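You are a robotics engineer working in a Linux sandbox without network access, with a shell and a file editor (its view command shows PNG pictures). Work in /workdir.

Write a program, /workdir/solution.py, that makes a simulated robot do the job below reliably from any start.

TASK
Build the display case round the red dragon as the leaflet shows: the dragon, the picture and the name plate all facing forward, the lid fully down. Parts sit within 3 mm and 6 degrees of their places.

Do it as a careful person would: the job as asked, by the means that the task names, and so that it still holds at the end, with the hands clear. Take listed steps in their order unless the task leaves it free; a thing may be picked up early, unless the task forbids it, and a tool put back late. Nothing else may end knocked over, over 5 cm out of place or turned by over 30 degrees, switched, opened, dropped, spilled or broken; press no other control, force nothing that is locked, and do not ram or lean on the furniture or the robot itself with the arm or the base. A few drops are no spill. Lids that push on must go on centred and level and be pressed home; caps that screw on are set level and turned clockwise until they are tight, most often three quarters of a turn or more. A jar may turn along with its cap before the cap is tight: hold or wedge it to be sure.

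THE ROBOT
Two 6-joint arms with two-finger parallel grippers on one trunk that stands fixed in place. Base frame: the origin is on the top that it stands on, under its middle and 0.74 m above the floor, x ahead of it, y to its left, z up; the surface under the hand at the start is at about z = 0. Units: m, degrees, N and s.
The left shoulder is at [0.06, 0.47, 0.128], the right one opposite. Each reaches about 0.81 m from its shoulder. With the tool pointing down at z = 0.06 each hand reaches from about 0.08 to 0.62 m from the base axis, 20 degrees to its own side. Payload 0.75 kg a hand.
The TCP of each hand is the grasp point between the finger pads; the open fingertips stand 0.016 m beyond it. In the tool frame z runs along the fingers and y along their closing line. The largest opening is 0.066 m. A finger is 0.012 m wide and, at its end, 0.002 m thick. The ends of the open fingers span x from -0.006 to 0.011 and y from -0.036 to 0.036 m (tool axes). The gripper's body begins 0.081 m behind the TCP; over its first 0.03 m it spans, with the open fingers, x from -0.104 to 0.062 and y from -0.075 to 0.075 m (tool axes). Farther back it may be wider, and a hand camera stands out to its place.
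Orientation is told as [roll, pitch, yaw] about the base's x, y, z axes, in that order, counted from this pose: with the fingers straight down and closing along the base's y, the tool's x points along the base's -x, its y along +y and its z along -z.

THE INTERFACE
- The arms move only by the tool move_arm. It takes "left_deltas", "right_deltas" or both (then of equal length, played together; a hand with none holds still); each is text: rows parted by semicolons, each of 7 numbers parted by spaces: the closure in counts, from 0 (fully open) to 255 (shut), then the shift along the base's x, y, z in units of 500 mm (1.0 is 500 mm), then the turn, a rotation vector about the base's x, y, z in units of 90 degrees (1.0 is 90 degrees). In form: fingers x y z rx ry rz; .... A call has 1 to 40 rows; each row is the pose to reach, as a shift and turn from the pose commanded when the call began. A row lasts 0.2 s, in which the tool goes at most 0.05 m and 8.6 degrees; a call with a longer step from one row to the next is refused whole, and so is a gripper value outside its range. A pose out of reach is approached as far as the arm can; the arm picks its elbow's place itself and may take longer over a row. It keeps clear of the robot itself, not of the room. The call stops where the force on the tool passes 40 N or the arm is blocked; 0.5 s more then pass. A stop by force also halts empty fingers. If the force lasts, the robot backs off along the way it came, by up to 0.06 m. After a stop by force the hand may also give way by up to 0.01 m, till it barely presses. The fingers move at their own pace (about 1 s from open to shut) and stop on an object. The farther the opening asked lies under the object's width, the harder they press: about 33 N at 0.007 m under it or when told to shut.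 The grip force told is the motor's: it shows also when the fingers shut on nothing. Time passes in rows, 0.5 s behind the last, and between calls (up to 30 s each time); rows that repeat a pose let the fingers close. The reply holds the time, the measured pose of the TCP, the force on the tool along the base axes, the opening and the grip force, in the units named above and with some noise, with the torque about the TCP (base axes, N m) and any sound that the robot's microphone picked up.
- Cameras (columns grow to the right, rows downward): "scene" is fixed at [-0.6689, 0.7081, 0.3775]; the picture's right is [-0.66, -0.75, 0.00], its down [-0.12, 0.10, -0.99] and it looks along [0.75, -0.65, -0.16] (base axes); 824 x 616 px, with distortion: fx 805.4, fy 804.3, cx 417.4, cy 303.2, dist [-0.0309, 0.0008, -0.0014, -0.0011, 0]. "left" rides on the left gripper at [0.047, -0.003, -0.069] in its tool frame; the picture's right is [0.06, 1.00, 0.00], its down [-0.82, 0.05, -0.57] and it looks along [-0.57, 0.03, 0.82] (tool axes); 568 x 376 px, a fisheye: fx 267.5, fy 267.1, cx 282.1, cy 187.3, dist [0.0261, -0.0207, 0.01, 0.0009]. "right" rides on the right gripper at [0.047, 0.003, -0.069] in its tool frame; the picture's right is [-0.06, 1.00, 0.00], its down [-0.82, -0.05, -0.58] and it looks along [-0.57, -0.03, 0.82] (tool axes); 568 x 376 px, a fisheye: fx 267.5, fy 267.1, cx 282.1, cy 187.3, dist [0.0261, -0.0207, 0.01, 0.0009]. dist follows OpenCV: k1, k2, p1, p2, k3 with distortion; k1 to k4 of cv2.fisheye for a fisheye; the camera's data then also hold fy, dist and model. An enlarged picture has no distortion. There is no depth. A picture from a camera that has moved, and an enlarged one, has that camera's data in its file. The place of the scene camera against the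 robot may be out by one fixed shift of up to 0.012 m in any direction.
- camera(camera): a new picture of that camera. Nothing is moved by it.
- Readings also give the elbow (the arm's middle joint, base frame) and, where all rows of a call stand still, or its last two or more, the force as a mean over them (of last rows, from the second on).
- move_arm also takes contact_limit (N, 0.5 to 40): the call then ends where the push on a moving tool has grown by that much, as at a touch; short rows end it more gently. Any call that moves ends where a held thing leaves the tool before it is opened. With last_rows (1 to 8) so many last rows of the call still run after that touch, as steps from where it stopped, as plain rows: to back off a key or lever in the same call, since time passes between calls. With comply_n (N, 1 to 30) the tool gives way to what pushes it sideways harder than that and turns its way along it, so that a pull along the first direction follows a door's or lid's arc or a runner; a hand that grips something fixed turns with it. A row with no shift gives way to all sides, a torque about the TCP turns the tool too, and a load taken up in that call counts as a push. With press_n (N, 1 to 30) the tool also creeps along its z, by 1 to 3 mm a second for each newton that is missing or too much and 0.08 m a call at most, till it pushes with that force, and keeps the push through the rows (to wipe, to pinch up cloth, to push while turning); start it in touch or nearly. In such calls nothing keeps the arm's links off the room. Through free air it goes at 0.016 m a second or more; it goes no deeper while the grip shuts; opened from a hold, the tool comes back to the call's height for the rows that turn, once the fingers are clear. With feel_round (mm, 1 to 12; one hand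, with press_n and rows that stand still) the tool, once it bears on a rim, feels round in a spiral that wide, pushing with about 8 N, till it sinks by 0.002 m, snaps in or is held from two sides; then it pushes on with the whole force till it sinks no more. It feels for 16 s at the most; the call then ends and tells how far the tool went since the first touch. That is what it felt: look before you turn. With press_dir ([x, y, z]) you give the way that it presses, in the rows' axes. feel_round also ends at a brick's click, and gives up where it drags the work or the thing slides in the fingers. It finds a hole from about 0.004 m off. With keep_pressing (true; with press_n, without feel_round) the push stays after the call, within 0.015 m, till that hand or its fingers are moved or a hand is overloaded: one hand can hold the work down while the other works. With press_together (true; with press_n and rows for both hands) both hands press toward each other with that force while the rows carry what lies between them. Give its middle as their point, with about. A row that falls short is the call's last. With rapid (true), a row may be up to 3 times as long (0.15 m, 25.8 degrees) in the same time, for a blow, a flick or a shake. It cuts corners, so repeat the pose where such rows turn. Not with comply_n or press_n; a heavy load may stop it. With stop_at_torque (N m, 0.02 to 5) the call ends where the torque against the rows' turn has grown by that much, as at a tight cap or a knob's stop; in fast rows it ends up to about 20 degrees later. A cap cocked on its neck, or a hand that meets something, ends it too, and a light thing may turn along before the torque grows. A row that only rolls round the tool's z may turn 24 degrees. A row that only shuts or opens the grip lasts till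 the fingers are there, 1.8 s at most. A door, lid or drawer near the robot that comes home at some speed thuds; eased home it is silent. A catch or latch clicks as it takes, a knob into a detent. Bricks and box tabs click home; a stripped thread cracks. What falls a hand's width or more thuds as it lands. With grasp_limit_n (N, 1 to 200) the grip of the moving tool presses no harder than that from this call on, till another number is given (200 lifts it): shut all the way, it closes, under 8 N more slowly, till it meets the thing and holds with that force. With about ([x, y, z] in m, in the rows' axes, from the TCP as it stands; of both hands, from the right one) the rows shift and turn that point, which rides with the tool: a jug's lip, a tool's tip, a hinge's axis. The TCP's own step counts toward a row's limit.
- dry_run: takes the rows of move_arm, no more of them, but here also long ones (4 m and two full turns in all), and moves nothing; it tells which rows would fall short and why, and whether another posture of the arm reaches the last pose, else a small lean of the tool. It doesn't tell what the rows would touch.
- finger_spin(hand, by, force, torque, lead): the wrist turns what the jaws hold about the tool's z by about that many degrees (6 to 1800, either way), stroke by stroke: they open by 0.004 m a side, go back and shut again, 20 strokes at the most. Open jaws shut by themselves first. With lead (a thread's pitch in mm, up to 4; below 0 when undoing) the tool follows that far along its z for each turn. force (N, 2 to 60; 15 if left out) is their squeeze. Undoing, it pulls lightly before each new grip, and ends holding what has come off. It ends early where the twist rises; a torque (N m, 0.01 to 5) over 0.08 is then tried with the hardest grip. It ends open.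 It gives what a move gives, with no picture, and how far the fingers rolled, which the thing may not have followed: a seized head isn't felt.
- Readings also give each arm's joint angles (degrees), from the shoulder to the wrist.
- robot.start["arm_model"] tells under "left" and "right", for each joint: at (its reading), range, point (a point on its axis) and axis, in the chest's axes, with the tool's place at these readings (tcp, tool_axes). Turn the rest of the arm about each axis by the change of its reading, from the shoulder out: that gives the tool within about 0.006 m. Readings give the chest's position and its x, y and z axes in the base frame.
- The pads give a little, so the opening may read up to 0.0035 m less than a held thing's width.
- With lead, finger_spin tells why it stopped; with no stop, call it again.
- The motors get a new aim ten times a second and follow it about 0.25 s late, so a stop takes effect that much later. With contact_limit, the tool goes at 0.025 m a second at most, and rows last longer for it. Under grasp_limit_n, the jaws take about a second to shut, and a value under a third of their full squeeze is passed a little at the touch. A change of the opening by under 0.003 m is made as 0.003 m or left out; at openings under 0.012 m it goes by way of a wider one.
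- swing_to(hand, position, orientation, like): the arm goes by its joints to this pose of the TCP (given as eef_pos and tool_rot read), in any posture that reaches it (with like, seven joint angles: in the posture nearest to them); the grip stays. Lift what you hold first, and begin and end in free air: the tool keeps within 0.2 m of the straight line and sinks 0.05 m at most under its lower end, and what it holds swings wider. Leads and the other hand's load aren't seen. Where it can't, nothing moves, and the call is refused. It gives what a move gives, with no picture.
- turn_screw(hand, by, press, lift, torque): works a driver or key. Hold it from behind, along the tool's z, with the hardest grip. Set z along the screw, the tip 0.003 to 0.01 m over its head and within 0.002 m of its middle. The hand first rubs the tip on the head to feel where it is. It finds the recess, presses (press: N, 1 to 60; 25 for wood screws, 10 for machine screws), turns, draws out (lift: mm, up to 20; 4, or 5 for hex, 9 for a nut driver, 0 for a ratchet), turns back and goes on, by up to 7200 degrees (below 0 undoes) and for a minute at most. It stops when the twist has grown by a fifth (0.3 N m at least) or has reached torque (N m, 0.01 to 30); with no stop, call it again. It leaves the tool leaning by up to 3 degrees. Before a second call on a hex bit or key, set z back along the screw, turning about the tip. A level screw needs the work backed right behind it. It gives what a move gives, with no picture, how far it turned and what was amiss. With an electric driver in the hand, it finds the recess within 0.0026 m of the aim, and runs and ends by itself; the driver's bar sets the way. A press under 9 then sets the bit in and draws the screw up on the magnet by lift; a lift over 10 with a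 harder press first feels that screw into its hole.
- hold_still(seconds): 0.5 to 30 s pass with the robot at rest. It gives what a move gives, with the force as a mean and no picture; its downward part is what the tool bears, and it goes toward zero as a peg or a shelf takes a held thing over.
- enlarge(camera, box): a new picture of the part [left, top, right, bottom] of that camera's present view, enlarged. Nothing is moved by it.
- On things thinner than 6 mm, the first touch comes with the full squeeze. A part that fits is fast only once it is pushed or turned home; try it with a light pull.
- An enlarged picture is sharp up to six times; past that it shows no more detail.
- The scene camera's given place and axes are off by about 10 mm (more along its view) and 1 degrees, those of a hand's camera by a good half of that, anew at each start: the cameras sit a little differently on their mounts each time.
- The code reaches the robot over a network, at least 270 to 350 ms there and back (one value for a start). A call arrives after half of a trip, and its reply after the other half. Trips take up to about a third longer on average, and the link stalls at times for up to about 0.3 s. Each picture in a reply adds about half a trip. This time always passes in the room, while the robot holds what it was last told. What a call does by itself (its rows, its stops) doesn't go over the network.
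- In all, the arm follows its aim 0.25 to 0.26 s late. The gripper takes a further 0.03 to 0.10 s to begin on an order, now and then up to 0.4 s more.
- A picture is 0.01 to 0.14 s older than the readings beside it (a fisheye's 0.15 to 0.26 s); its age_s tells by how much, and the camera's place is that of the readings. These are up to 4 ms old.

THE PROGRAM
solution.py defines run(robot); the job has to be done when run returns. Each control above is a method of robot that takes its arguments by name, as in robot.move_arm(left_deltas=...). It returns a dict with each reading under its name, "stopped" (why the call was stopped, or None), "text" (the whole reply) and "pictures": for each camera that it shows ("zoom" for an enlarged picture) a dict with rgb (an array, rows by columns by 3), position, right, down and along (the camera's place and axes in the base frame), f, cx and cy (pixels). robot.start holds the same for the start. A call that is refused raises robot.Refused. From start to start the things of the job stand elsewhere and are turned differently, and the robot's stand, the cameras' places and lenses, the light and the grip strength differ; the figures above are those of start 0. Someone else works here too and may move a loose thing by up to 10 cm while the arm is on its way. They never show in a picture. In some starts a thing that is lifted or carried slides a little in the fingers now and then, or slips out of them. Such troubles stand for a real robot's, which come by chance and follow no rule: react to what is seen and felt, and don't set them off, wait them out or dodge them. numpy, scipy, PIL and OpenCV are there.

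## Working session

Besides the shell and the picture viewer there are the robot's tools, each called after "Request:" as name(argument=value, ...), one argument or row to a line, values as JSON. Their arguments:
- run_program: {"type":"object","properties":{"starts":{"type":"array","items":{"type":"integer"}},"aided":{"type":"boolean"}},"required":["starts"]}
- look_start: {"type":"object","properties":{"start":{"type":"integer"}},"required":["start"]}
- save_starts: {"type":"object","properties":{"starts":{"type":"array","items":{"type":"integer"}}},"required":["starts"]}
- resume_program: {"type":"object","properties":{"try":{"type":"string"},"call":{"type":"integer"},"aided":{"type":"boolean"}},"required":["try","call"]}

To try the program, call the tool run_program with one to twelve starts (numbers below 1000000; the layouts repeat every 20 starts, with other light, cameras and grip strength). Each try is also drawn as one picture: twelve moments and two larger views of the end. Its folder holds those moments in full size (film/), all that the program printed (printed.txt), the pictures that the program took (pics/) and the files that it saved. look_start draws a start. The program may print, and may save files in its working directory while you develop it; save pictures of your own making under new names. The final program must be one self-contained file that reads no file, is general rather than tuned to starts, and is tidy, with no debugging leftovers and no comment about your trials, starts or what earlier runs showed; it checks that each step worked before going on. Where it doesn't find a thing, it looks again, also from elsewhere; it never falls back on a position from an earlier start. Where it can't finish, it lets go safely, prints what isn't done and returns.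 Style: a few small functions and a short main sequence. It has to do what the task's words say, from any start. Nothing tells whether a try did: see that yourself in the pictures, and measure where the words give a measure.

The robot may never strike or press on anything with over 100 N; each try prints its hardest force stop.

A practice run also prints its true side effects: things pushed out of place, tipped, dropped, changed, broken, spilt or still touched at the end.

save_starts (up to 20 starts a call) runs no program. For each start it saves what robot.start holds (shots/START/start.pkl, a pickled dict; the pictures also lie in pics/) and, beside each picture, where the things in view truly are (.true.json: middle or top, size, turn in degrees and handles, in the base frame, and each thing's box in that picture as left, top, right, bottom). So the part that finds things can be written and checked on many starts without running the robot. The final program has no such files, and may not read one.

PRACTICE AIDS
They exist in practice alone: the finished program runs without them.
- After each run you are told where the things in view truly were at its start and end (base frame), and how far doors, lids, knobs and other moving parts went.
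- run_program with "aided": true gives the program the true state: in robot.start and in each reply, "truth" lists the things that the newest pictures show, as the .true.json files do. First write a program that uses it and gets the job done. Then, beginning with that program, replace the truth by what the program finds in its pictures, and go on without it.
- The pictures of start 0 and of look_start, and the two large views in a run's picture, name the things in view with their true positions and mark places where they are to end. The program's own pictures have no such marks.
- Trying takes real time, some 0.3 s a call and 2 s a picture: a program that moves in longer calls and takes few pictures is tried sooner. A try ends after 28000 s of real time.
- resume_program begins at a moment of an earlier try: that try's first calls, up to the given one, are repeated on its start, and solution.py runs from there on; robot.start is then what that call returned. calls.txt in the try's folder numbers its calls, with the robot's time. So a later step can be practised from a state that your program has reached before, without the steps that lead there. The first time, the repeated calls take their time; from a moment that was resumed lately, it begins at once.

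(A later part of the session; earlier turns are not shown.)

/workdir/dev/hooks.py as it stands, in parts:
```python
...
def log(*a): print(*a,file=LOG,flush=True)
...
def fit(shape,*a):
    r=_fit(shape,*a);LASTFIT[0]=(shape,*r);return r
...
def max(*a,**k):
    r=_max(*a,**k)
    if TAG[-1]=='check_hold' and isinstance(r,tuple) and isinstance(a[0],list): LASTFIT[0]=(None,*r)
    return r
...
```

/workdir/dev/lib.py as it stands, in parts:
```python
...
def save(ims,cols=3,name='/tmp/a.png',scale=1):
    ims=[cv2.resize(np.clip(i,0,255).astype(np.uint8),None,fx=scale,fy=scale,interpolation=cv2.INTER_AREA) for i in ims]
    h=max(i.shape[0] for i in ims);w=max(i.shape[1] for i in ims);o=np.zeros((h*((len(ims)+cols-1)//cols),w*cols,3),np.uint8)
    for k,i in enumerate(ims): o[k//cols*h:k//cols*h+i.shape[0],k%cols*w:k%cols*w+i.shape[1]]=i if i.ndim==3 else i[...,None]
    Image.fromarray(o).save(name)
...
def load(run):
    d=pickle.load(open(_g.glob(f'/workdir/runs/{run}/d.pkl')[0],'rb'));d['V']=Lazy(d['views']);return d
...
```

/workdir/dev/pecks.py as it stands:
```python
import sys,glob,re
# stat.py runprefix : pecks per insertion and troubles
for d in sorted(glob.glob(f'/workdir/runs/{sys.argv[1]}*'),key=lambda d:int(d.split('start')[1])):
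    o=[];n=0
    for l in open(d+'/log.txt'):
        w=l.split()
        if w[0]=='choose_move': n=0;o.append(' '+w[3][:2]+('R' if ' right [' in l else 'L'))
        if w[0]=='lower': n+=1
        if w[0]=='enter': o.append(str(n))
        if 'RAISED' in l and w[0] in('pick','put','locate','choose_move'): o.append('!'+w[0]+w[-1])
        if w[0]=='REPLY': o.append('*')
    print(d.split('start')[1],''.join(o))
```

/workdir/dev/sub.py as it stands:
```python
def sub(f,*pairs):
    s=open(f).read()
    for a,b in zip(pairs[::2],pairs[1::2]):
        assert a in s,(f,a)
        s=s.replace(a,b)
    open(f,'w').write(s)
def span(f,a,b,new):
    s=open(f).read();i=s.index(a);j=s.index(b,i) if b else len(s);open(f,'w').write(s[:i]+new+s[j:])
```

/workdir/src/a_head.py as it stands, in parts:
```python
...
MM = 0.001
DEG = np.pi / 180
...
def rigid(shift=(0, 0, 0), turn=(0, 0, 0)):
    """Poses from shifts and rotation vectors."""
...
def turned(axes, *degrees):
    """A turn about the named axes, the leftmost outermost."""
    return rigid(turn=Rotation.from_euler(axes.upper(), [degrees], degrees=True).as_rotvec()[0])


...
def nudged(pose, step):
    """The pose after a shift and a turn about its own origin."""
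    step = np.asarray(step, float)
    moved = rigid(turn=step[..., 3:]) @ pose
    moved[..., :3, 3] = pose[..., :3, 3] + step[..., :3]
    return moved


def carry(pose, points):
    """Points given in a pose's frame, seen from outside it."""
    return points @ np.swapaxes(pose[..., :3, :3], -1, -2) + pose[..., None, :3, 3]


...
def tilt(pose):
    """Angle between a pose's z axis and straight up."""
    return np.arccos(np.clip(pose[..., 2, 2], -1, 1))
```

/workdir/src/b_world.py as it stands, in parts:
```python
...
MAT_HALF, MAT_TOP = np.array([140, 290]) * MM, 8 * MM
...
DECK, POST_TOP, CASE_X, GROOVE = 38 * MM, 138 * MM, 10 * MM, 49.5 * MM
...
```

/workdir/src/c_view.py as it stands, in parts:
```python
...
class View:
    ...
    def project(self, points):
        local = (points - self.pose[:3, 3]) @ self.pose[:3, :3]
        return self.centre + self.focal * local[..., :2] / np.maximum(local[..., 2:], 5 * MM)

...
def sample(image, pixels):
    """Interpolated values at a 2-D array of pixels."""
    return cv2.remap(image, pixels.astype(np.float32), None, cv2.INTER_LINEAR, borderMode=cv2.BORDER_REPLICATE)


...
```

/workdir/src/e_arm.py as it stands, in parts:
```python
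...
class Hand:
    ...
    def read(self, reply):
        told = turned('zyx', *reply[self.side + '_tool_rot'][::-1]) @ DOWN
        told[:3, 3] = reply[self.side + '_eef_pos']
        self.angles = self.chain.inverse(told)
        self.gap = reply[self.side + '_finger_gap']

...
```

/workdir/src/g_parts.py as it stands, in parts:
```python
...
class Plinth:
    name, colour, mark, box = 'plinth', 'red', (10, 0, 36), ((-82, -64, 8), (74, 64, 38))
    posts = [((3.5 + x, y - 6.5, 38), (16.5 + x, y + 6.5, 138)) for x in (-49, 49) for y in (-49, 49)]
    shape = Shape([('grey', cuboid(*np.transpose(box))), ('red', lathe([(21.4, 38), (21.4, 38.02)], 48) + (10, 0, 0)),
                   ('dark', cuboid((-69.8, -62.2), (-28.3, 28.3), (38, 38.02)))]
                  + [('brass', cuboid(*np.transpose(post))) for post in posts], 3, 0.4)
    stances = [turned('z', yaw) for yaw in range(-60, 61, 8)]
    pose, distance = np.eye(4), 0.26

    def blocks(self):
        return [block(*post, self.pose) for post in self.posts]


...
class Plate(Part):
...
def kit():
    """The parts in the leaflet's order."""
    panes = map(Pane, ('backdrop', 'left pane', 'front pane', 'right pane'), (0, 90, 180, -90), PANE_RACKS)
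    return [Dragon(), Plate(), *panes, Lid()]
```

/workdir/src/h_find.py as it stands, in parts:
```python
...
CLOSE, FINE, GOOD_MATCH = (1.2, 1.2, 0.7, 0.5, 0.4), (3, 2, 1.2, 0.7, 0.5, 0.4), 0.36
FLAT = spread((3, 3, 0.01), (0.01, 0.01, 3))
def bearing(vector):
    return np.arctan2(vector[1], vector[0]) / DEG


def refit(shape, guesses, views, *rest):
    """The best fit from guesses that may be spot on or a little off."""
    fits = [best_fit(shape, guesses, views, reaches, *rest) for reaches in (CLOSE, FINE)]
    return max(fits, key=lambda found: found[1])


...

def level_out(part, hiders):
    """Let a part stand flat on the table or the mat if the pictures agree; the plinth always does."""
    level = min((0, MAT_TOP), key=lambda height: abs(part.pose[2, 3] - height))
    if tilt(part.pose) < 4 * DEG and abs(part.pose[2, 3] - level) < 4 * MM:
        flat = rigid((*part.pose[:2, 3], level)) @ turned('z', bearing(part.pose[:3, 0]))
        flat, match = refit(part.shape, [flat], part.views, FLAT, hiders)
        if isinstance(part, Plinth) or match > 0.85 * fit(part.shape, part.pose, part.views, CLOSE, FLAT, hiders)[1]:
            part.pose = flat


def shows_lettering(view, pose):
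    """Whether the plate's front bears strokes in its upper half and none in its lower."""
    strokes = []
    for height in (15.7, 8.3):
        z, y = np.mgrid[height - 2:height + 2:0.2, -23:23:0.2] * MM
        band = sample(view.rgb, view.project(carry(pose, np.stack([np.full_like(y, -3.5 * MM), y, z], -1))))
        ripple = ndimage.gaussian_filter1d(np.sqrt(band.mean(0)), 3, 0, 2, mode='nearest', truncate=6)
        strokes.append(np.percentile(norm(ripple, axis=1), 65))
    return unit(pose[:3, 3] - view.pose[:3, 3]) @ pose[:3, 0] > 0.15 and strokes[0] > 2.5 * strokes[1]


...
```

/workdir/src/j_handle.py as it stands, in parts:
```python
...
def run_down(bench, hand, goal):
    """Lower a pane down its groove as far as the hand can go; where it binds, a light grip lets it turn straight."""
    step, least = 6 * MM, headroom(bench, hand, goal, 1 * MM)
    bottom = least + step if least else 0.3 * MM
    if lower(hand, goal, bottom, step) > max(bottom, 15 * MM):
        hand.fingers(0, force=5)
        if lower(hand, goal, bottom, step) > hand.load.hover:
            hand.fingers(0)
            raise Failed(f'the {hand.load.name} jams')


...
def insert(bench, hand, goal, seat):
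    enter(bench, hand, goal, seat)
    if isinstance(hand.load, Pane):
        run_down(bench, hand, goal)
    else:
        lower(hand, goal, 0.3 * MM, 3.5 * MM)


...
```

Request:
run_program(
  starts=[310,311,312,313,314,315,316,317,318,319],
  aided=true,
)

```text
start 310: the program ran to its end; ended at 741 s after 476 calls; force stops 0; side effects: none; picture: runs/056_start310/film.png
truly, at the start (base frame, m): dragon figurine middle [0.233, -0.068, 0.049], turned -117.0 degrees; name plate middle [0.423, -0.232, 0.02], turned 170.0 degrees; backdrop panel middle [0.429, 0.23, 0.058], turned -90.0 degrees; acrylic pane middle [0.369, 0.23, 0.058], turned -90.0 degrees; acrylic pane middle [0.309, 0.23, 0.058], turned -90.0 degrees; acrylic pane middle [0.249, 0.23, 0.058], turned -90.0 degrees; case lid middle [0.403, -0.123, 0.025], turned -13.0 degrees; case plinth middle [0.336, 0.045, 0.073], turned -90.0 degrees; work board middle [0.34, 0.045, 0.016], turned -90.0 degrees; display case leaflet middle [0.6, 0.045, 0.133], turned -90.0 degrees
truly, at the end (base frame, m): dragon figurine middle [0.35, 0.044, 0.075], turned -92.0 degrees; name plate middle [0.274, 0.046, 0.043], turned -90.0 degrees; backdrop panel middle [0.4, 0.046, 0.088], turned -90.0 degrees; acrylic pane middle [0.35, 0.096, 0.088], turned -180.0 degrees; acrylic pane middle [0.299, 0.046, 0.088], turned 90.0 degrees; acrylic pane middle [0.35, -0.005, 0.088], turned 0.0 degrees; case lid middle [0.35, 0.046, 0.147], turned 90.0 degrees
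The display case is built.

start 311: the program ran to its end; ended at 878 s after 562 calls; force stops 0; side effects: none; picture: runs/056_start311/film.png
truly, at the start (base frame, m): dragon figurine middle [0.116, -0.228, 0.049], turned -46.0 degrees; name plate middle [0.081, -0.013, 0.008], turned -117.0 degrees; backdrop panel middle [0.329, 0.18, 0.058], turned -90.0 degrees; acrylic pane middle [0.269, 0.18, 0.058], turned -90.0 degrees; acrylic pane middle [0.209, 0.18, 0.058], turned -90.0 degrees; acrylic pane middle [0.149, 0.18, 0.058], turned -90.0 degrees; case lid middle [0.295, -0.19, 0.025], turned -90.0 degrees; display case leaflet middle [0.503, -0.071, 0.133], turned -89.0 degrees; case plinth middle [0.236, -0.005, 0.073], turned -90.0 degrees; work board middle [0.24, -0.005, 0.016], turned -90.0 degrees
truly, at the end (base frame, m): dragon figurine middle [0.25, -0.005, 0.075], turned -90.0 degrees; name plate middle [0.174, -0.004, 0.043], turned -90.0 degrees; backdrop panel middle [0.3, -0.005, 0.088], turned -90.0 degrees; acrylic pane middle [0.25, 0.045, 0.088], turned 180.0 degrees; acrylic pane middle [0.2, -0.005, 0.088], turned -90.0 degrees; acrylic pane middle [0.25, -0.054, 0.088], turned 180.0 degrees; case lid middle [0.25, -0.005, 0.147], turned 90.0 degrees
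The display case is built.

start 312: the program ran to its end; ended at 1019 s after 612 calls; force stops 0; side effects: none; picture: runs/056_start312/film.png
truly, at the start (base frame, m): dragon figurine middle [0.154, -0.16, 0.049], turned 48.0 degrees; name plate middle [0.242, -0.152, 0.02], turned -56.0 degrees; backdrop panel middle [0.379, 0.23, 0.058], turned -90.0 degrees; acrylic pane middle [0.319, 0.23, 0.058], turned -90.0 degrees; acrylic pane middle [0.259, 0.23, 0.058], turned -90.0 degrees; acrylic pane middle [0.199, 0.23, 0.058], turned -90.0 degrees; case lid middle [0.342, -0.18, 0.025], turned 97.0 degrees; case plinth middle [0.286, 0.045, 0.073], turned -90.0 degrees; work board middle [0.29, 0.045, 0.016], turned -90.0 degrees; display case leaflet middle [0.554, 0.092, 0.133], turned -90.0 degrees
truly, at the end (base frame, m): dragon figurine middle [0.303, 0.042, 0.075], turned -90.0 degrees; name plate middle [0.225, 0.044, 0.043], turned -91.0 degrees; backdrop panel middle [0.352, 0.042, 0.088], turned -91.0 degrees; acrylic pane middle [0.303, 0.093, 0.088], turned 179.0 degrees; acrylic pane middle [0.252, 0.043, 0.088], turned 89.0 degrees; acrylic pane middle [0.3, -0.007, 0.088], turned -1.0 degrees; case lid middle [0.302, 0.043, 0.147], turned -1.0 degrees
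Trying again: the right arm was stopped: stopped in row 6 (right hand): the held thing left the tool; the commanded pose is now the measured one.
Trying again: no hand can move the name plate from where it is.
The display case is built.

start 313: the program ran to its end; ended at 829 s after 538 calls; force stops 0; side effects: none; picture: runs/056_start313/film.png
truly, at the start (base frame, m): dragon figurine middle [0.119, -0.12, 0.049], turned 177.0 degrees; name plate middle [0.319, -0.27, 0.02], turned -156.0 degrees; backdrop panel middle [0.329, 0.18, 0.058], turned -90.0 degrees; acrylic pane middle [0.269, 0.18, 0.058], turned -90.0 degrees; acrylic pane middle [0.209, 0.18, 0.058], turned -90.0 degrees; acrylic pane middle [0.149, 0.18, 0.058], turned -90.0 degrees; case lid middle [0.311, -0.155, 0.025], turned -179.0 degrees; case plinth middle [0.236, -0.005, 0.073], turned -90.0 degrees; display case leaflet middle [0.501, 0.037, 0.133], turned -91.0 degrees; work board middle [0.24, -0.005, 0.016], turned -90.0 degrees
truly, at the end (base frame, m): dragon figurine middle [0.252, -0.006, 0.075], turned -90.0 degrees; name plate middle [0.174, -0.005, 0.043], turned -90.0 degrees; backdrop panel middle [0.3, -0.005, 0.088], turned -90.0 degrees; acrylic pane middle [0.25, 0.045, 0.088], turned 0.0 degrees; acrylic pane middle [0.2, -0.005, 0.088], turned 90.0 degrees; acrylic pane middle [0.25, -0.055, 0.088], turned 180.0 degrees; case lid middle [0.25, -0.005, 0.147], turned 0.0 degrees
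The display case is built.

start 314: the program ran to its end; ended at 652 s after 440 calls; force stops 0; side effects: none; picture: runs/056_start314/film.png
truly, at the start (base frame, m): dragon figurine middle [0.328, -0.284, 0.049], turned -107.0 degrees; name plate middle [0.134, -0.223, 0.02], turned -150.0 degrees; backdrop panel middle [0.329, 0.18, 0.058], turned -90.0 degrees; acrylic pane middle [0.269, 0.18, 0.058], turned -90.0 degrees; acrylic pane middle [0.209, 0.18, 0.058], turned -90.0 degrees; acrylic pane middle [0.149, 0.18, 0.058], turned -90.0 degrees; case lid middle [0.271, -0.165, 0.025], turned 88.0 degrees; case plinth middle [0.236, -0.005, 0.073], turned -90.0 degrees; work board middle [0.24, -0.005, 0.016], turned -90.0 degrees; display case leaflet middle [0.505, 0.043, 0.133], turned -89.0 degrees
truly, at the end (base frame, m): dragon figurine middle [0.252, -0.006, 0.075], turned -91.0 degrees; name plate middle [0.174, -0.005, 0.043], turned -90.0 degrees; backdrop panel middle [0.301, -0.005, 0.088], turned -90.0 degrees; acrylic pane middle [0.25, 0.045, 0.088], turned -180.0 degrees; acrylic pane middle [0.201, -0.005, 0.088], turned -90.0 degrees; acrylic pane middle [0.25, -0.055, 0.088], turned -180.0 degrees; case lid middle [0.25, -0.005, 0.147], turned -90.0 degrees
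The display case is built.

start 315: the program ran to its end; ended at 753 s after 478 calls; force stops 0; side effects: none; picture: runs/056_start315/film.png
truly, at the start (base frame, m): dragon figurine middle [0.167, 0.057, 0.049], turned -84.0 degrees; name plate middle [0.16, -0.097, 0.02], turned 178.0 degrees; backdrop panel middle [0.379, 0.28, 0.058], turned -90.0 degrees; acrylic pane middle [0.319, 0.28, 0.058], turned -90.0 degrees; acrylic pane middle [0.259, 0.28, 0.058], turned -90.0 degrees; acrylic pane middle [0.199, 0.28, 0.058], turned -90.0 degrees; case lid middle [0.33, -0.07, 0.025], turned -82.0 degrees; case plinth middle [0.286, 0.095, 0.073], turned -90.0 degrees; work board middle [0.29, 0.095, 0.016], turned -90.0 degrees; display case leaflet middle [0.552, 0.069, 0.133], turned -91.0 degrees
truly, at the end (base frame, m): dragon figurine middle [0.301, 0.093, 0.075], turned -90.0 degrees; name plate middle [0.224, 0.094, 0.043], turned -90.0 degrees; backdrop panel middle [0.35, 0.095, 0.088], turned -90.0 degrees; acrylic pane middle [0.3, 0.144, 0.088], turned -180.0 degrees; acrylic pane middle [0.249, 0.094, 0.088], turned 90.0 degrees; acrylic pane middle [0.3, 0.045, 0.088], turned 0.0 degrees; case lid middle [0.3, 0.095, 0.147], turned 0.0 degrees; case plinth middle [0.286, 0.095, 0.073], turned -90.0 degrees; work board middle [0.29, 0.095, 0.016], turned -90.0 degrees
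Trying again: the left arm was stopped: stopped in row 4 (left hand): the held thing left the tool; the commanded pose is now the measured one.
The display case is built.

start 316: the program ran to its end; ended at 727 s after 478 calls; force stops 0; side effects: none; picture: runs/056_start316/film.png
truly, at the start (base frame, m): dragon figurine middle [0.169, -0.182, 0.049], turned 173.0 degrees; name plate middle [0.142, -0.092, 0.018], turned 158.0 degrees; backdrop panel middle [0.379, 0.23, 0.058], turned -90.0 degrees; acrylic pane middle [0.319, 0.23, 0.058], turned -90.0 degrees; acrylic pane middle [0.259, 0.23, 0.058], turned -90.0 degrees; acrylic pane middle [0.199, 0.23, 0.058], turned -90.0 degrees; case lid middle [0.35, -0.168, 0.025], turned -80.0 degrees; case plinth middle [0.286, 0.045, 0.073], turned -90.0 degrees; display case leaflet middle [0.553, -0.006, 0.133], turned -90.0 degrees; work board middle [0.29, 0.045, 0.016], turned -90.0 degrees
truly, at the end (base frame, m): dragon figurine middle [0.301, 0.044, 0.075], turned -89.0 degrees; name plate middle [0.224, 0.045, 0.043], turned -90.0 degrees; backdrop panel middle [0.351, 0.045, 0.088], turned -90.0 degrees; acrylic pane middle [0.3, 0.095, 0.088], turned -180.0 degrees; acrylic pane middle [0.251, 0.045, 0.088], turned -90.0 degrees; acrylic pane middle [0.3, -0.005, 0.088], turned -180.0 degrees; case lid middle [0.3, 0.045, 0.147], turned 90.0 degrees
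The display case is built.

start 317: the program ran to its end; ended at 794 s after 499 calls; force stops 0; side effects: none; picture: runs/056_start317/film.png
truly, at the start (base frame, m): dragon figurine middle [0.103, -0.027, 0.049], turned -83.0 degrees; name plate middle [0.114, 0.115, 0.02], turned -143.0 degrees; backdrop panel middle [0.329, 0.23, 0.058], turned -90.0 degrees; acrylic pane middle [0.269, 0.23, 0.058], turned -90.0 degrees; acrylic pane middle [0.209, 0.23, 0.058], turned -90.0 degrees; acrylic pane middle [0.149, 0.23, 0.058], turned -90.0 degrees; case lid middle [0.264, -0.099, 0.025], turned 0.0 degrees; case plinth middle [0.236, 0.045, 0.073], turned -90.0 degrees; work board middle [0.24, 0.045, 0.016], turned -90.0 degrees; display case leaflet middle [0.499, 0.062, 0.133], turned -88.0 degrees
truly, at the end (base frame, m): dragon figurine middle [0.25, 0.043, 0.075], turned -90.0 degrees; name plate middle [0.174, 0.045, 0.043], turned -90.0 degrees; backdrop panel middle [0.3, 0.044, 0.088], turned -90.0 degrees; acrylic pane middle [0.25, 0.094, 0.088], turned 0.0 degrees; acrylic pane middle [0.2, 0.044, 0.088], turned -90.0 degrees; acrylic pane middle [0.25, -0.006, 0.088], turned 0.0 degrees; case lid middle [0.25, 0.045, 0.147], turned 180.0 degrees
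The display case is built.

start 318: the program ran to its end; ended at 700 s after 454 calls; force stops 0; side effects: none; picture: runs/056_start318/film.png
truly, at the start (base frame, m): dragon figurine middle [0.145, -0.146, 0.049], turned 178.0 degrees; name plate middle [0.116, -0.076, 0.02], turned -38.0 degrees; backdrop panel middle [0.329, 0.18, 0.058], turned -90.0 degrees; acrylic pane middle [0.269, 0.18, 0.058], turned -90.0 degrees; acrylic pane middle [0.209, 0.18, 0.058], turned -90.0 degrees; acrylic pane middle [0.149, 0.18, 0.058], turned -90.0 degrees; case lid middle [0.315, -0.211, 0.025], turned 77.0 degrees; display case leaflet middle [0.5, -0.005, 0.133], turned -90.0 degrees; case plinth middle [0.236, -0.005, 0.073], turned -90.0 degrees; work board middle [0.24, -0.005, 0.016], turned -90.0 degrees
truly, at the end (base frame, m): dragon figurine middle [0.251, -0.006, 0.075], turned -91.0 degrees; name plate middle [0.174, -0.005, 0.043], turned -90.0 degrees; backdrop panel middle [0.3, -0.005, 0.088], turned -90.0 degrees; acrylic pane middle [0.25, 0.045, 0.088], turned 180.0 degrees; acrylic pane middle [0.2, -0.005, 0.088], turned 90.0 degrees; acrylic pane middle [0.25, -0.055, 0.088], turned 180.0 degrees; case lid middle [0.25, -0.005, 0.147], turned -90.0 degrees
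The display case is built.

start 319: the program ran to its end; ended at 798 s after 481 calls; force stops 0; side effects: none; picture: runs/056_start319/film.png
truly, at the start (base frame, m): dragon figurine middle [0.27, -0.266, 0.045], turned 81.0 degrees; name plate middle [0.166, -0.166, 0.02], turned -122.0 degrees; backdrop panel middle [0.379, 0.23, 0.058], turned -90.0 degrees; acrylic pane middle [0.319, 0.23, 0.058], turned -90.0 degrees; acrylic pane middle [0.259, 0.23, 0.058], turned -90.0 degrees; acrylic pane middle [0.199, 0.23, 0.058], turned -90.0 degrees; case lid middle [0.366, -0.111, 0.025], turned -178.0 degrees; case plinth middle [0.286, 0.045, 0.073], turned -90.0 degrees; work board middle [0.29, 0.045, 0.016], turned -90.0 degrees; display case leaflet middle [0.55, 0.045, 0.133], turned -90.0 degrees
truly, at the end (base frame, m): dragon figurine middle [0.301, 0.045, 0.075], turned -90.0 degrees; name plate middle [0.224, 0.045, 0.043], turned -90.0 degrees; backdrop panel middle [0.35, 0.045, 0.088], turned -90.0 degrees; acrylic pane middle [0.3, 0.095, 0.088], turned -180.0 degrees; acrylic pane middle [0.25, 0.045, 0.088], turned -90.0 degrees; acrylic pane middle [0.3, -0.005, 0.088], turned 0.0 degrees; case lid middle [0.3, 0.045, 0.147], turned 90.0 degrees
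The display case is built.
```

```bash
cd /workdir; python dev/pecks.py 056; sh dev/lg 056_start312 | grep "locate\|choose\|RAISED" | cut -c1-130
```

```text
310  drL3 naR1 baL2 leL2 frL2 riL2 liR2
311  drR1 naR naR naR1 baL2 leL3 frL2 riR2 liR1
312  drR4 naR!put47 haL!choose_move53 naR naR2 baL7 leL2 frL2 riL2 liR1
313  drR1 naR2 baL6 leL2 frL2 riR3 liR1
314  drR1 naR2 baL2 leL2 frL3 riR2 liR1
315  drL1 naL1 baL2 leL2 frL3 riL2 liL!put92 liL1
316  drR3 naR1 baL2 leL2 frL2 riL3 liR1
317  drL2 naL1 baL2 leL2 frL2 riL2 liR2
318  drR1 naR1 baL2 leL2 frL3 riR2 liR1
319  drR1 naR1 baL2 leL2 frL2 riL3 liR1
 locate c19 v12 plinth [0.2 0.2 -0 -0 0 0.1]
 locate c27 v16 dragon [-136 -205.9 8 -0 0 137.6]
 locate c37 v22 name plate [-47.8 -196.8 8 -0 -0 34.1]
 locate c53 v30 lid [52.1 -225 8 0 -0 6.6]
 choose_move c53 v30 dragon right [-7 0 48 0 -10 0] 0.012 [10.2 0.3 34 -0 0 0.1] 0.004
 locate c131 v41 dragon [10.5 0.6 34 -0.1 0 1.4]
 locate c136 v43 plinth [0.1 0.2 -0 -0 -0 0.1]
 choose_move c136 v43 name plate right [0.3 0 10.6 0 -20 0 ] 0.056 [-65.9 0.1 31 -0 -0 0.1] 0.007
 travel RAISED Failed('the right arm was stopped: stopped in row 6 (right hand): the held thing left the tool; the commanded pose 
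 put RAISED Failed('the right arm was stopped: stopped in row 6 (right hand): the held thing left the tool; the commanded pose is 
 H RAISED Failed('the name plate is not in the fingers') call 153 v 47
 locate c162 v51 name plate [-50.6 -193.1 9.9 -0.3 83.2 37.3]
 locate c167 v53 plinth [0 0.2 -0 -0 -0 0.1]
 choose_move RAISED Failed('no hand can move the name plate from where it is') call 167 v 53
 locate c175 v57 name plate [-50.7 -193.1 12.9 -179.2 86.2 -141.5]
 locate c180 v59 plinth [0.2 0.3 0 -0 -0 0.1]
 choose_move c180 v59 name plate right [1 10 12 -90 0 90] 0.024 [-105 -240 11.5 -180 90 0 ] 0.0
 locate c216 v69 name plate [-104.4 -240.4 9.6 0.1 82.5 179.6]
 locate c221 v71 plinth [-0.1 0.2 -0 -0 -0 0.1]
 choose_move c221 v71 name plate right [0.5 -0 13.6 0 30 180 ] 0.056 [-66.1 0.1 31 -0 -0 0.1] 0.007
 locate c262 v81 name plate [-65.4 -0.1 31.2 0.2 -1.9 0.1]
 locate c268 v83 plinth [0.1 0.3 -0 -0 -0 0.1]
 choose_move c270 v84 backdrop left [0 0 51 0 9 90] 0.003 [59.6 0.4 38 -0 -0 0.1] 0.1
 locate c350 v92 plinth [1.3 -1.2 -0 -0 0 -1.1]
 choose_move c352 v93 left pane left [0 0 51 0 -0 -90] 0.003 [12.2 48.1 38 -0 -0 -91.1] 0.1
 locate c425 v101 plinth [1.4 -1.2 -0 0 0 -1.1]
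 choose_move c427 v102 front pane left [0 0 51 0 -0 -90] 0.003 [-38.2 -0.5 38 -0 -0 178.9] 0.1
 locate c499 v110 plinth [1.2 -1.6 -0 0 -0 -1 ]
 choose_move c501 v111 right pane left [-0 0 51 0 -27 -90] 0.003 [10.4 -51 38 0 -0 89 ] 0.1
 locate c572 v119 plinth [1.1 -1 -0 -0 -0 -1.2]
 choose_move c572 v119 lid right [-1.7 0 19.3 0 -20 180 ] 0.022 [11.2 -1.4 130 -0 0 -91.1] 0.008
 locate c611 v127 lid [11.4 -1.4 130.1 -0 0.1 -90.6]
```

```bash
cd /workdir; sh dev/lg 056_start312 | sed -n '/choose_move c270/,/locate c350/p' | cut -c1-170; sh dev/lg 056_start312 | sed -n '/choose_move c53/,/locate c131/p' | grep -v settle | cut -c1-150
```

```text
 choose_move c270 v84 backdrop left [0 0 51 0 9 90] 0.003 [59.6 0.4 38 -0 -0 0.1] 0.1
 travel c271 v84 [4 0 -0]
 L c272 v85 loc1 j0.6 m0.58 [90 185.2 8 0 -1 0 ] 
 settle 4.0,0.6,0.3 1.4,-1.0,-1.3 1.0,-0.1,-0.4
 L c279 v86 loc1 j0.6 m0.58 [90 185.2 8 0 -1 0 ] 
 settle -0.4,-0.5,0.9
 L c282 v87 loc1 j0.5 m0.58 [90 185.2 8 0 -1 0 ] 
 H c285 v88 loc1 j0.9 m0.58 at [88.8 186 74.9 0.1 -0.8 -0.3] tip [-0 -0.9 50.9] gap 1.8 
 pick c285 v88
 travel c286 v88 [-1 3 3]
 H c287 v89 loc1 j0.2 m0.58 at [58.1 3 185.5 -0.1 0.1 -0.1] tip [-0 -0.9 50.9] gap 1.8 
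 settle -0.0,0.4,-1.2
 lower c295 v89 1.5,1.2,0.2@131.4 1.0,1.6,0.2@129.0 1.0,1.6,0.2@128.4 0.8,1.8,0.2@128.7
 H c297 v90 loc1 j0.4 m0.58 at [59.8 0.7 176.5 0 0.2 0.2] tip [-0 -0.9 50.9] gap 1.8 
 settle -0.4,-1.1,0.9 0.3,2.4,-2.5 -1.0,-0.1,0.2 0.3,-0.1,-0.5
 lower c310 v90 0.8,-1.3,-0.0@129.3 1.2,-1.5,-0.0@127.6 1.2,-2.0,0.1@126.2 1.2,-2.3,-0.2@125.4
 lower c317 v90 0.7,-2.3,-0.3@115.8 1.3,-2.4,-0.3@113.9 1.2,-2.3,-0.1@111.3 1.3,-2.0,-0.2@110.3
 lower c322 v90 1.3,-1.5,-0.1@108.4 1.4,-1.5,-0.0@106.3 1.4,-1.3,0.0@105.3 1.7,-1.3,0.1@103.7
 lower c327 v90 2.1,-0.7,0.0@98.5 2.1,-0.7,0.1@96.5 2.3,-0.4,0.1@94.6 2.0,-0.7,-0.1@93.8
 lower c330 v90 1.9,-0.4,0.0@89.5 2.1,-0.3,0.1@87.8
 lower c331 v90 
 enter c331 v90
 headroom c331 v90 0
 lower c341 v90 2.6,-1.5,-0.4@42.0 2.4,-1.4,-0.3@35.5 2.6,-1.5,-0.2@30.6 3.0,-2.0,-0.2@30.6
 lower c344 v90 3.3,-6.6,-0.4@22.4 3.3,-7.9,-0.3@18.1
 put c346 v90
 inspect c350 v92 plinth True [10 0 36] m0.55 [1.3 -1.2 -0 -0 0 -1.1] 
 locate c350 v92 plinth [1.3 -1.2 -0 -0 0 -1.1]
 choose_move c53 v30 dragon right [-7 0 48 0 -10 0] 0.012 [10.2 0.3 34 -0 0 0.1] 0.004
 travel c54 v30 [0 0 -5]
 L c55 v31 loc1 j1.3 m0.70 [-136 -205.9 7.9 -0 0 137.6] 
 L c62 v32 loc1 j0.4 m0.69 [-136 -205.9 8 -0 0 137.6] 
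 L c67 v33 loc1 j0.4 m0.71 [-136 -205.9 8 -0 0 137.6] 
 H c70 v34 loc1 j0.5 m0.72 at [-136.4 -206.3 35.5 -0.1 0.1 137.5] tip [-5.9 -0 45.6] gap 10.9 
 pick c70 v34
 travel c71 v34 [0 0 0]
 H c72 v35 loc1 j0.6 m0.70 at [10.5 1.3 62 0.5 -0.2 -0.6] tip [-5.7 0 45.3] gap 10.9 
 headroom c72 v35 0
 H c76 v36 loc1 j0.3 m0.70 at [9.9 0.5 49.5 0.2 0 0 ] tip [-5.7 0.1 45.3] gap 10.9 
 track_plinth c76 v36 m0.66 [-0.5 -0.1 0.1]
 lower c83 v36 -0.4,0.8,-0.1@9.7 -0.5,-0.2,-0.2@3.9 -0.4,-0.1,-0.1@4.0 0.6,-0.5,-0.4@4.1
 H c86 v37 loc1 j0.3 m0.70 at [9.4 0.7 51.4 0.2 -0.1 0.2] tip [-5.7 0.1 45.2] gap 10.9 
 track_plinth c86 v37 m0.66 [-0.6 0.1 0.1]
 lower c101 v37 0.3,1.2,-0.0@11.3 -0.3,-0.1,-0.1@4.4 -0.2,0.1,-0.0@4.4 0.0,0.5,-0.0@4.3
 H c104 v38 loc1 j0.3 m0.71 at [7.9 -0.4 43.8 -0.2 1.5 0.2] tip [-5.6 0.1 45.2] gap 10.9 
 track_plinth c104 v38 m0.66 [-0.5 0.3 -0 ]
 lower c117 v38 -0.0,-0.3,0.4@3.7 -0.5,-2.8,-0.2@4.7 0.7,0.9,-0.4@4.7 1.0,0.8,-0.2@4.1
 H c120 v39 loc1 j0.2 m0.70 at [9.4 1.1 48.9 0 0.1 0.1] tip [-5.7 0.1 45.2] gap 10.9 
 track_plinth c120 v39 m0.66 [-0.5 0.1 0.1]
 lower c125 v39 0.5,0.2,-0.0@7.3 1.2,-0.6,-0.0@3.1 0.8,-0.9,-0.0@2.5 0.8,-0.4,-0.1@0.1
 enter c125 v39
 lower c125 v39 
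 put c127 v39
 inspect c131 v41 dragon True [9 0 69] m0.68 [10.5 0.6 34 -0.1 0 1.4] 
 locate c131 v41 dragon [10.5 0.6 34 -0.1 0 1.4]
```

```bash
cd /workdir; ls runs/044_start203 runs/044_start203/film; python -c "
from PIL import Image
im=Image.open('runs/044_start203/film.png');print(im.size)
w,h=im.size
im.crop((0,int(h*0.55),w,h)).save('/tmp/a.png')"
```

```text
runs/044_start203:
calls.txt
film
film.png
pics
printed.txt
solution.py

runs/044_start203/film:
00_0s.png
01_50s.png
02_90s.png
03_135s.png
04_188s.png
05_260s.png
06_364s.png
07_501s.png
08_690s.png
09_810s.png
10_948s.png
11_1064s.png
(1280, 1000)
```

View /tmp/a.png

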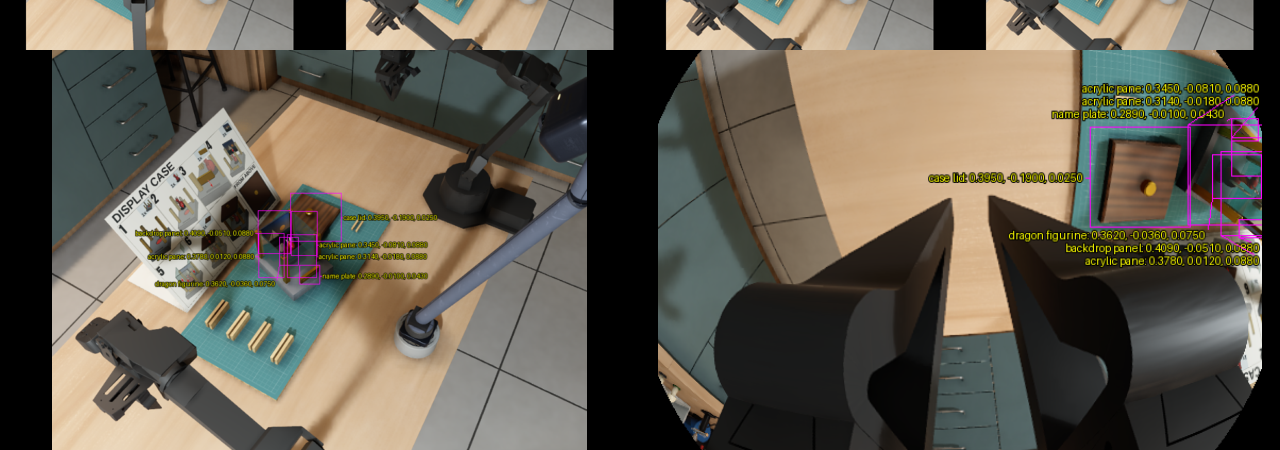

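```bash
cd /workdir; python - <<'E'
import glob,re,numpy as np
n=0
for f in sorted(glob.glob('runs/0[2-5]*/log.txt')):
    if int(f[5:8])<27: continue
    on=False
    for l in open(f):
        w=l.split()
        if not w: continue
        if w[0]=='choose_move': on='pane' in l or 'backdrop' in l;nm=w[3];H=[];ent=None
        if not on: continue
        if w[0]=='lower' and 'RAISED' not in l and len(w)>3: H.append(round(float(w[-1].split('@')[1])))
        if w[0]=='enter' and ent is None: ent=len(H)
        if w[0]=='put':
            on=False;n+=1
            if 'RAISED' not in l and (len(H)-ent>1 or H[-1]>10): print(f.split('/')[1],nm,H[:ent],H[ent:])
print(n)
E
```

```text
027_start20 left [104, 104, 83] [24, 0]
027_start23 backdrop [104, 83] [34, 0]
027_start24 backdrop [104, 98, 98, 99, 84] [28]
027_start4 backdrop [104, 99, 100, 99, 85] [16, 0]
027_start4 left [105, 108, 114, 86] [16]
029_start23 left [105, 98, 85] [76, -3]
046_start203 backdrop [103, 99, 84] [12]
046_start203 right [106, 84] [19]
046_start204 backdrop [106, 95, 98, 99, 97, 98, 82] [28]
046_start204 left [104, 84] [15]
046_start204 front [104, 84] [11]
046_start204 right [104, 98, 98, 84] [12]
046_start208 backdrop [105, 86] [15]
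046_start218 right [104, 85] [18]
052_start105 right [110, 115, 85] [16]
052_start11 right [124, 85] [14]
052_start203 backdrop [105, 103, 103, 86] [17]
052_start203 right [106, 86] [13]
052_start204 backdrop [138, 86] [32]
052_start204 left [129, 98, 86] [17]
052_start204 front [104, 98, 85] [12]
052_start204 right [102, 86] [14]
052_start208 backdrop [104, 83] [15]
052_start208 right [104, 85] [17]
052_start218 right [104, 83] [17]
052_start9 right [105, 85] [13]
055_start300 right [105, 86] [19]
055_start302 backdrop [106, 84] [14]
055_start303 backdrop [104, 85] [17]
055_start303 right [114, 84] [24]
055_start304 backdrop [104, 98, 85] [31]
055_start304 left [105, 98, 83] [14]
055_start304 front [105, 98, 83] [14]
055_start305 right [104, 91, 86] [17]
055_start307 backdrop [105, 84] [13]
055_start308 backdrop [105, 98, 84] [15]
055_start308 right [105, 107, 84] [18]
055_start309 right [105, 85] [11]
056_start310 right [105, 85] [18]
056_start311 right [139, 84] [12]
056_start312 backdrop [129, 125, 110, 104, 94, 88] [31, 18]
056_start312 front [111, 85] [20, -5]
056_start312 right [106, 83] [15]
056_start313 front [104, 86] [15]
056_start313 right [103, 100, 84] [18]
056_start314 right [103, 86] [14]
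056_start316 right [105, 100, 83] [14]
056_start318 right [104, 83] [18]
056_start319 right [106, 110, 84] [11]
231
```

```bash
cd /workdir; python - <<'E'
import sys;sys.path.insert(0,'dev')
from sub import *
sub('src/j_handle.py','> max(bottom, 15 * MM):','> hand.load.hover:')
E
cat > /tmp/t.py <<'E'
exec(open('/workdir/dev/lib.py').read())
import re
from multiprocessing import Pool
def one(f):
    run=f.split('/')[-2];out=[];D=None
    for l in open(f):
        w=l.split()
        if w and w[0]=='inspect' and 'name plate True' in l:
            D=D or load(run);V=D['V'];k=int(w[2][1:]);v=V[k]
            if 'ppose' not in v.i: continue
            p=v.i['ppose']
            if abs(p[2,0])<.9: continue
            T=[t for t in v.i['truth'] if t['name']=='name plate']
            if not T: continue
            t=T[0];c=np.array(t['centre'])-D['B'];mid=rigid((0,0,.012))
            if norm((p@mid)[:3,3]-c)>.02: continue
            rest=Plate.rests[1] if p[2,0]>0 else Plate.rests[2]
            b=p@mid@inv(rest@mid);views=[V[k-3],V[k-2],v]
            level=min((0,MAT_TOP,DECK),key=lambda h:abs((p@mid)[2,3]-.0035-h))
            flat=nudged(p@mid,np.r_[0,0,level+.0035-(p@mid)[2,3],np.cross(b[:3,2],(0,0,1))])@inv(mid)
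            flat,m=refit(Plate.shape,[flat],views,FLAT,[]);m0=fit(Plate.shape,p,views,CLOSE,FLAT,[])[1]
            out.append(f"{run[:3]}_{run[9:]} {k} true z{c[2]/MM:.1f} t{t['tilt']:.0f} | tilt {tilt(b)/DEG:.1f} e{((p@mid)[:3,3]-c)[2]/MM:.1f} m{m0:.2f} | flat e{norm(((flat@mid)[:3,3]-c)[:2])/MM:.1f} r{m/m0:.2f}")
    return out
with Pool(2) as P: R=sum(P.map(one,[f for f in sorted(_g.glob('/workdir/runs/0[2-5]*/log.txt')) if int(f.split('/')[-2][:3])>=42 and _g.glob(f[:-7]+'d.pkl')]),[])
print('\n'.join(R))
E
time python /tmp/t.py
```

```text
042_13 57 true z12.0 t90 | tilt 2.7 e-1.0 m0.71 | flat e0.6 r0.93
042_13 67 true z12.0 t90 | tilt 0.5 e-0.3 m0.74 | flat e0.2 r0.99
042_13 77 true z12.0 t90 | tilt 0.2 e-0.5 m0.71 | flat e0.5 r1.00
042_13 89 true z12.0 t90 | tilt 3.5 e-1.1 m0.76 | flat e0.2 r0.95
042_13 101 true z12.0 t90 | tilt 7.7 e-0.0 m0.67 | flat e0.3 r0.99
042_13 139 true z12.0 t90 | tilt 0.7 e-0.6 m0.64 | flat e0.3 r0.95
042_3 57 true z12.0 t90 | tilt 1.9 e-0.8 m0.64 | flat e0.8 r1.00
042_3 67 true z12.0 t90 | tilt 3.8 e0.3 m0.72 | flat e0.9 r0.90
042_3 91 true z12.0 t90 | tilt 2.0 e-1.1 m0.70 | flat e0.1 r0.99
042_4 50 true z12.0 t90 | tilt 1.2 e-0.6 m0.64 | flat e0.2 r0.99
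042_4 58 true z12.0 t90 | tilt 1.9 e-0.8 m0.61 | flat e0.2 r0.93
042_4 70 true z12.0 t90 | tilt 3.7 e0.4 m0.68 | flat e0.4 r0.76
042_4 94 true z12.0 t90 | tilt 0.4 e-0.5 m0.73 | flat e0.7 r1.00
043_1 24 true z8.0 t102 | tilt 18.1 e-0.4 m0.60 | flat e0.7 r0.63
043_1 48 true z12.0 t90 | tilt 0.9 e-1.1 m0.64 | flat e0.3 r0.98
043_11 24 true z8.0 t100 | tilt 14.2 e-0.6 m0.63 | flat e1.5 r0.65
043_11 50 true z12.0 t90 | tilt 2.9 e-0.8 m0.63 | flat e0.4 r0.92
052_1 24 true z8.0 t102 | tilt 18.6 e-0.1 m0.61 | flat e0.6 r0.60
052_1 48 true z12.0 t90 | tilt 2.1 e-1.2 m0.86 | flat e0.6 r0.90
052_1 56 true z12.0 t90 | tilt 1.1 e-0.7 m0.72 | flat e0.4 r0.95
052_11 22 true z8.0 t100 | tilt 14.5 e0.2 m0.57 | flat e1.5 r0.86
052_11 48 true z12.0 t90 | tilt 3.3 e-1.4 m0.60 | flat e0.2 r0.86
052_11 57 true z12.0 t90 | tilt 8.0 e-0.8 m0.68 | flat e0.4 r0.85
052_9 24 true z8.0 t100 | tilt 9.8 e0.0 m0.59 | flat e0.7 r0.64
053_13 54 true z12.0 t90 | tilt 3.1 e-1.0 m0.66 | flat e0.5 r0.96
053_13 66 true z12.0 t90 | tilt 0.6 e-0.6 m0.68 | flat e0.2 r0.99
053_13 90 true z12.0 t90 | tilt 0.7 e-0.4 m0.77 | flat e0.5 r0.99
053_13 97 true z12.0 t90 | tilt 3.4 e-1.4 m0.57 | flat e0.8 r1.01
053_13 109 true z12.0 t90 | tilt 0.4 e-0.4 m0.72 | flat e0.2 r1.01
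053_14 61 true z12.0 t90 | tilt 1.6 e-1.0 m0.61 | flat e0.6 r1.01
053_14 71 true z12.0 t90 | tilt 2.3 e0.1 m0.61 | flat e0.1 r0.93
053_14 87 true z12.0 t90 | tilt 3.3 e-1.1 m0.69 | flat e0.5 r0.95
053_7 52 true z42.0 t90 | tilt 4.3 e0.6 m0.71 | flat e0.3 r0.80
053_7 64 true z12.0 t90 | tilt 3.0 e-1.1 m0.72 | flat e0.2 r0.99
054_12 54 true z12.0 t90 | tilt 1.2 e0.7 m0.68 | flat e0.4 r0.89
054_12 66 true z12.0 t90 | tilt 2.4 e-0.3 m0.62 | flat e1.0 r0.87
054_15 84 true z42.0 t90 | tilt 2.8 e-1.4 m0.62 | flat e0.5 r0.94
054_3 58 true z12.0 t90 | tilt 3.3 e0.2 m0.61 | flat e0.7 r0.95
054_3 70 true z12.0 t90 | tilt 2.3 e-1.0 m0.72 | flat e0.9 r1.02
054_3 84 true z12.0 t90 | tilt 2.4 e-1.2 m0.65 | flat e1.0 r0.99
054_4 54 true z12.0 t90 | tilt 6.3 e-0.3 m0.57 | flat e0.3 r0.96
054_4 66 true z12.0 t90 | tilt 2.7 e-1.1 m0.61 | flat e0.4 r0.87
055_301 24 true z8.0 t102 | tilt 18.1 e0.2 m0.68 | flat e0.8 r0.53
055_301 48 true z12.0 t90 | tilt 3.4 e-1.5 m0.66 | flat e0.3 r0.98
055_309 34 true z8.0 t100 | tilt 16.2 e-0.7 m0.64 | flat e1.0 r0.56
056_311 24 true z8.0 t100 | tilt 14.3 e0.2 m0.63 | flat e1.3 r0.76
056_311 48 true z12.0 t90 | tilt 0.3 e-0.4 m0.72 | flat e0.6 r1.01
056_312 51 true z12.0 t90 | tilt 6.8 e-0.6 m0.69 | flat e0.3 r0.94
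056_312 57 true z12.0 t90 | tilt 3.8 e0.1 m0.67 | flat e0.4 r0.98
056_312 69 true z12.0 t90 | tilt 7.5 e-0.8 m0.78 | flat e0.4 r0.93
real	0m3.241s
user	0m5.156s
sys	0m0.759s
```

```bash
cd /workdir; python - <<'E'
import sys;sys.path.insert(0,'dev')
from sub import *
span('src/h_find.py','def level_out(part, hiders):','def shows_lettering','''def level_out(part, hiders):
    """Let a part rest flat on the table or the mat if the pictures agree; the plinth always does."""
    to_beat = 0 if isinstance(part, Plinth) else 0.85 * fit(part.shape, part.pose, part.views, CLOSE, FLAT, hiders)[1]
    for rest in part.rests:
        foot = part.pose @ inv(rest)
        level = min((0, MAT_TOP), key=lambda height: abs(foot[2, 3] - height))
        if tilt(foot) < 8.5 * DEG and abs(foot[2, 3] - level) < 4 * MM:
            flat = rigid((*foot[:2, 3], level)) @ turned('z', bearing(foot[:3, 0])) @ rest
            flat, match = refit(part.shape, [flat], part.views, FLAT, hiders)
            if match > to_beat:
                part.pose = flat


''')
sub('src/g_parts.py','    pose, distance = np.eye(4), 0.26\n','    pose, rests, distance = np.eye(4), [np.eye(4)], 0.26\n')
E
sh dev/lg 055_start305 | grep -v settle | sed -n '/choose_move/,/plinth/p' | head -32 | cut -c1-150;  sh dev/lg 056_start315 | grep -v settle | grep -B6 -A4 -m1 "travel RAISED" | cut -c1-130
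```

```text
 choose_move c51 v30 dragon right [-7 -0 48 0 40 180] 0.012 [10.1 0.1 34 -0 0 0.1] 0.004
 travel c52 v30 [-2 3 -2]
 L c53 v31 loc0 j0.9 m0.54 [6.1 -325.6 19.9 -143.6 79.8 120 ] 
 L c58 v32 loc0 j0.6 m0.57 [5.9 -325.6 20.1 -142.4 79.8 121.5] 
 L c61 v33 loc0 j1.2 m0.59 [5.9 -325.7 20.5 -144.9 79.4 118.9] 
 H c64 v34 loc0 j0.2 m0.71 at [9.9 -326.3 47.5 -146.6 79.8 116.3] tip [-5 -0.1 47.2] gap 11.1 
 pick c64 v34
REPLY 65 heard thud
 travel RAISED Failed('the right arm was stopped: stopped in row 9 (right hand): the held thing left the tool; the commanded pose is now the measured 
 put RAISED Failed('the right arm was stopped: stopped in row 9 (right hand): the held thing left the tool; the commanded pose is now the measured one
 H RAISED Failed('the dragon is not in the fingers') call 65 v 34
 inspect c71 v36 dragon False [2 -360 17] m0.02 [-1.2 -389.4 30.7 170.4 -84.5 98.7] 
 inspect c78 v40 dragon True [40 -518 43] m0.55 [61.1 -505.1 21.4 99.1 -29.7 -37.9] 
 locate c78 v40 dragon [61.1 -505.1 21.4 99.1 -29.7 -37.9]
 travel c79 v40 [-0 -1 -2]
 inspect c83 v42 plinth True [10 0 36] m0.60 [0.1 0.2 -0 -0 -0 0 ] 
 choose_move c83 v42 dragon right [-0.3 -2 21.4 0 50 40 ] 0.03 [-105 -100 8 0 0 180] 0.0
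 travel c84 v42 [0 -3 -3]
 travel c85 v42 [-2 1 -2]
 L c86 v43 loc0 j0.7 m0.55 [61.2 -505.2 21.3 98.6 -30.3 -37.8] 
 L c91 v44 loc0 j0.2 m0.54 [61.3 -505.3 21.3 98.7 -30.4 -37.9] 
 L c94 v45 loc0 j0.1 m0.52 [61.3 -505.3 21.4 98.6 -30.7 -37.9] 
 H c97 v46 loc0 j0.6 m0.74 at [66.3 -506.6 47.7 98.1 -30.3 -38 ] tip [-1.5 -2.2 22.2] gap 25.7 
 pick c97 v46
 travel c99 v46 [3 -2 1]
 H c100 v47 loc1 j1.2 m0.79 at [-102.2 -101.4 32 -0.1 -0 -179.5] tip [-1.5 -2 22.1] gap 25.7 
 headroom c100 v47 0
 H c103 v48 loc1 j0.4 m0.80 at [-103.5 -100.6 28.4 0 -0.1 -179.5] tip [-1.6 -2 22 ] gap 25.5 
 lower c108 v48 3.8,-3.2,-0.8@13.0 3.6,-1.5,-0.5@10.0 3.2,-1.7,-0.4@6.8 2.9,-1.3,-0.3@3.3
 put c111 v48
 inspect c115 v50 dragon True [-103 -100 43] m0.75 [-102.4 -101.7 8 -0.1 0 179.6] 
 locate c115 v50 dragon [-102.4 -101.8 8 -0 0 179.6]
 travel c417 v88 [-1 0 3]
 L c418 v89 loc1 j0.5 m0.79 [40 -165 8.1 -0 -0 97.5] 
 L c423 v90 loc1 j0.5 m0.78 [40 -165 8.1 -0 -0.1 97.5] 
 L c426 v91 loc1 j0.3 m0.82 [40 -165 8 -0.1 -0 97.5] 
 H c429 v92 loc1 j0.5 m0.89 at [38.8 -162.4 23.5 0.3 -0.8 97.4] tip [-0.3 -0.3 18.5] gap 20.4 
 pick c429 v92
 travel RAISED Failed('the left arm was stopped: stopped in row 4 (left hand): the held thing left the tool; the commanded pose is
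 put RAISED Failed('the left arm was stopped: stopped in row 4 (left hand): the held thing left the tool; the commanded pose is no
 H RAISED Failed('the lid is not in the fingers') call 430 v 92
 travel c432 v92 [-1 -2 -8]
 inspect c436 v94 lid True [40 -165 39] m0.77 [37.6 -161 8.1 -0.1 -0.1 98.1] 
```

```bash
cd /workdir; cat > dev/ptop.py <<'E'
exec(open('/workdir/dev/lib.py').read())
import re
from multiprocessing import Pool
def cases(f):
    run=f.split('/')[-2];done=[];cur=None
    for l in open(f):
        w=l.split()
        if not w or 'RAISED' in l: continue
        if w[0]=='choose_move': cur={'backdrop':0,'left':1,'front':2,'right':3}.get(w[3])
        if w[0]=='enter' and cur is not None and cur not in done: done.append(cur)
        if w[0]=='inspect' and 'plinth True' in l and done: yield run,int(w[2][1:]),list(done)
P=kit()[2:6]
def profile(view,pose):
    z,y=np.mgrid[85:113.1:0.25,-38:38:0.5]*MM
    face=sample(view.log.mean(-1),view.project(carry(pose,np.stack([0*y,y,z],-1))))
    return z[:,0],np.median(ndimage.gaussian_filter(face,(2,1.5),(1,0)),1)
if __name__=='__main__':
    ims=[]
    for f in sys.argv[1:]:
        C=list(cases(f'/workdir/runs/{f}/log.txt'));V=load(f)['V']
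        for run,k,done in C[2:3]:
            for j in (k-1,k): ims.append(255*(V[j].rgb/255)**.8)
    save(ims,2,scale=1)
E
python dev/ptop.py 056_start312 055_start304
```

```text
(no output)
```

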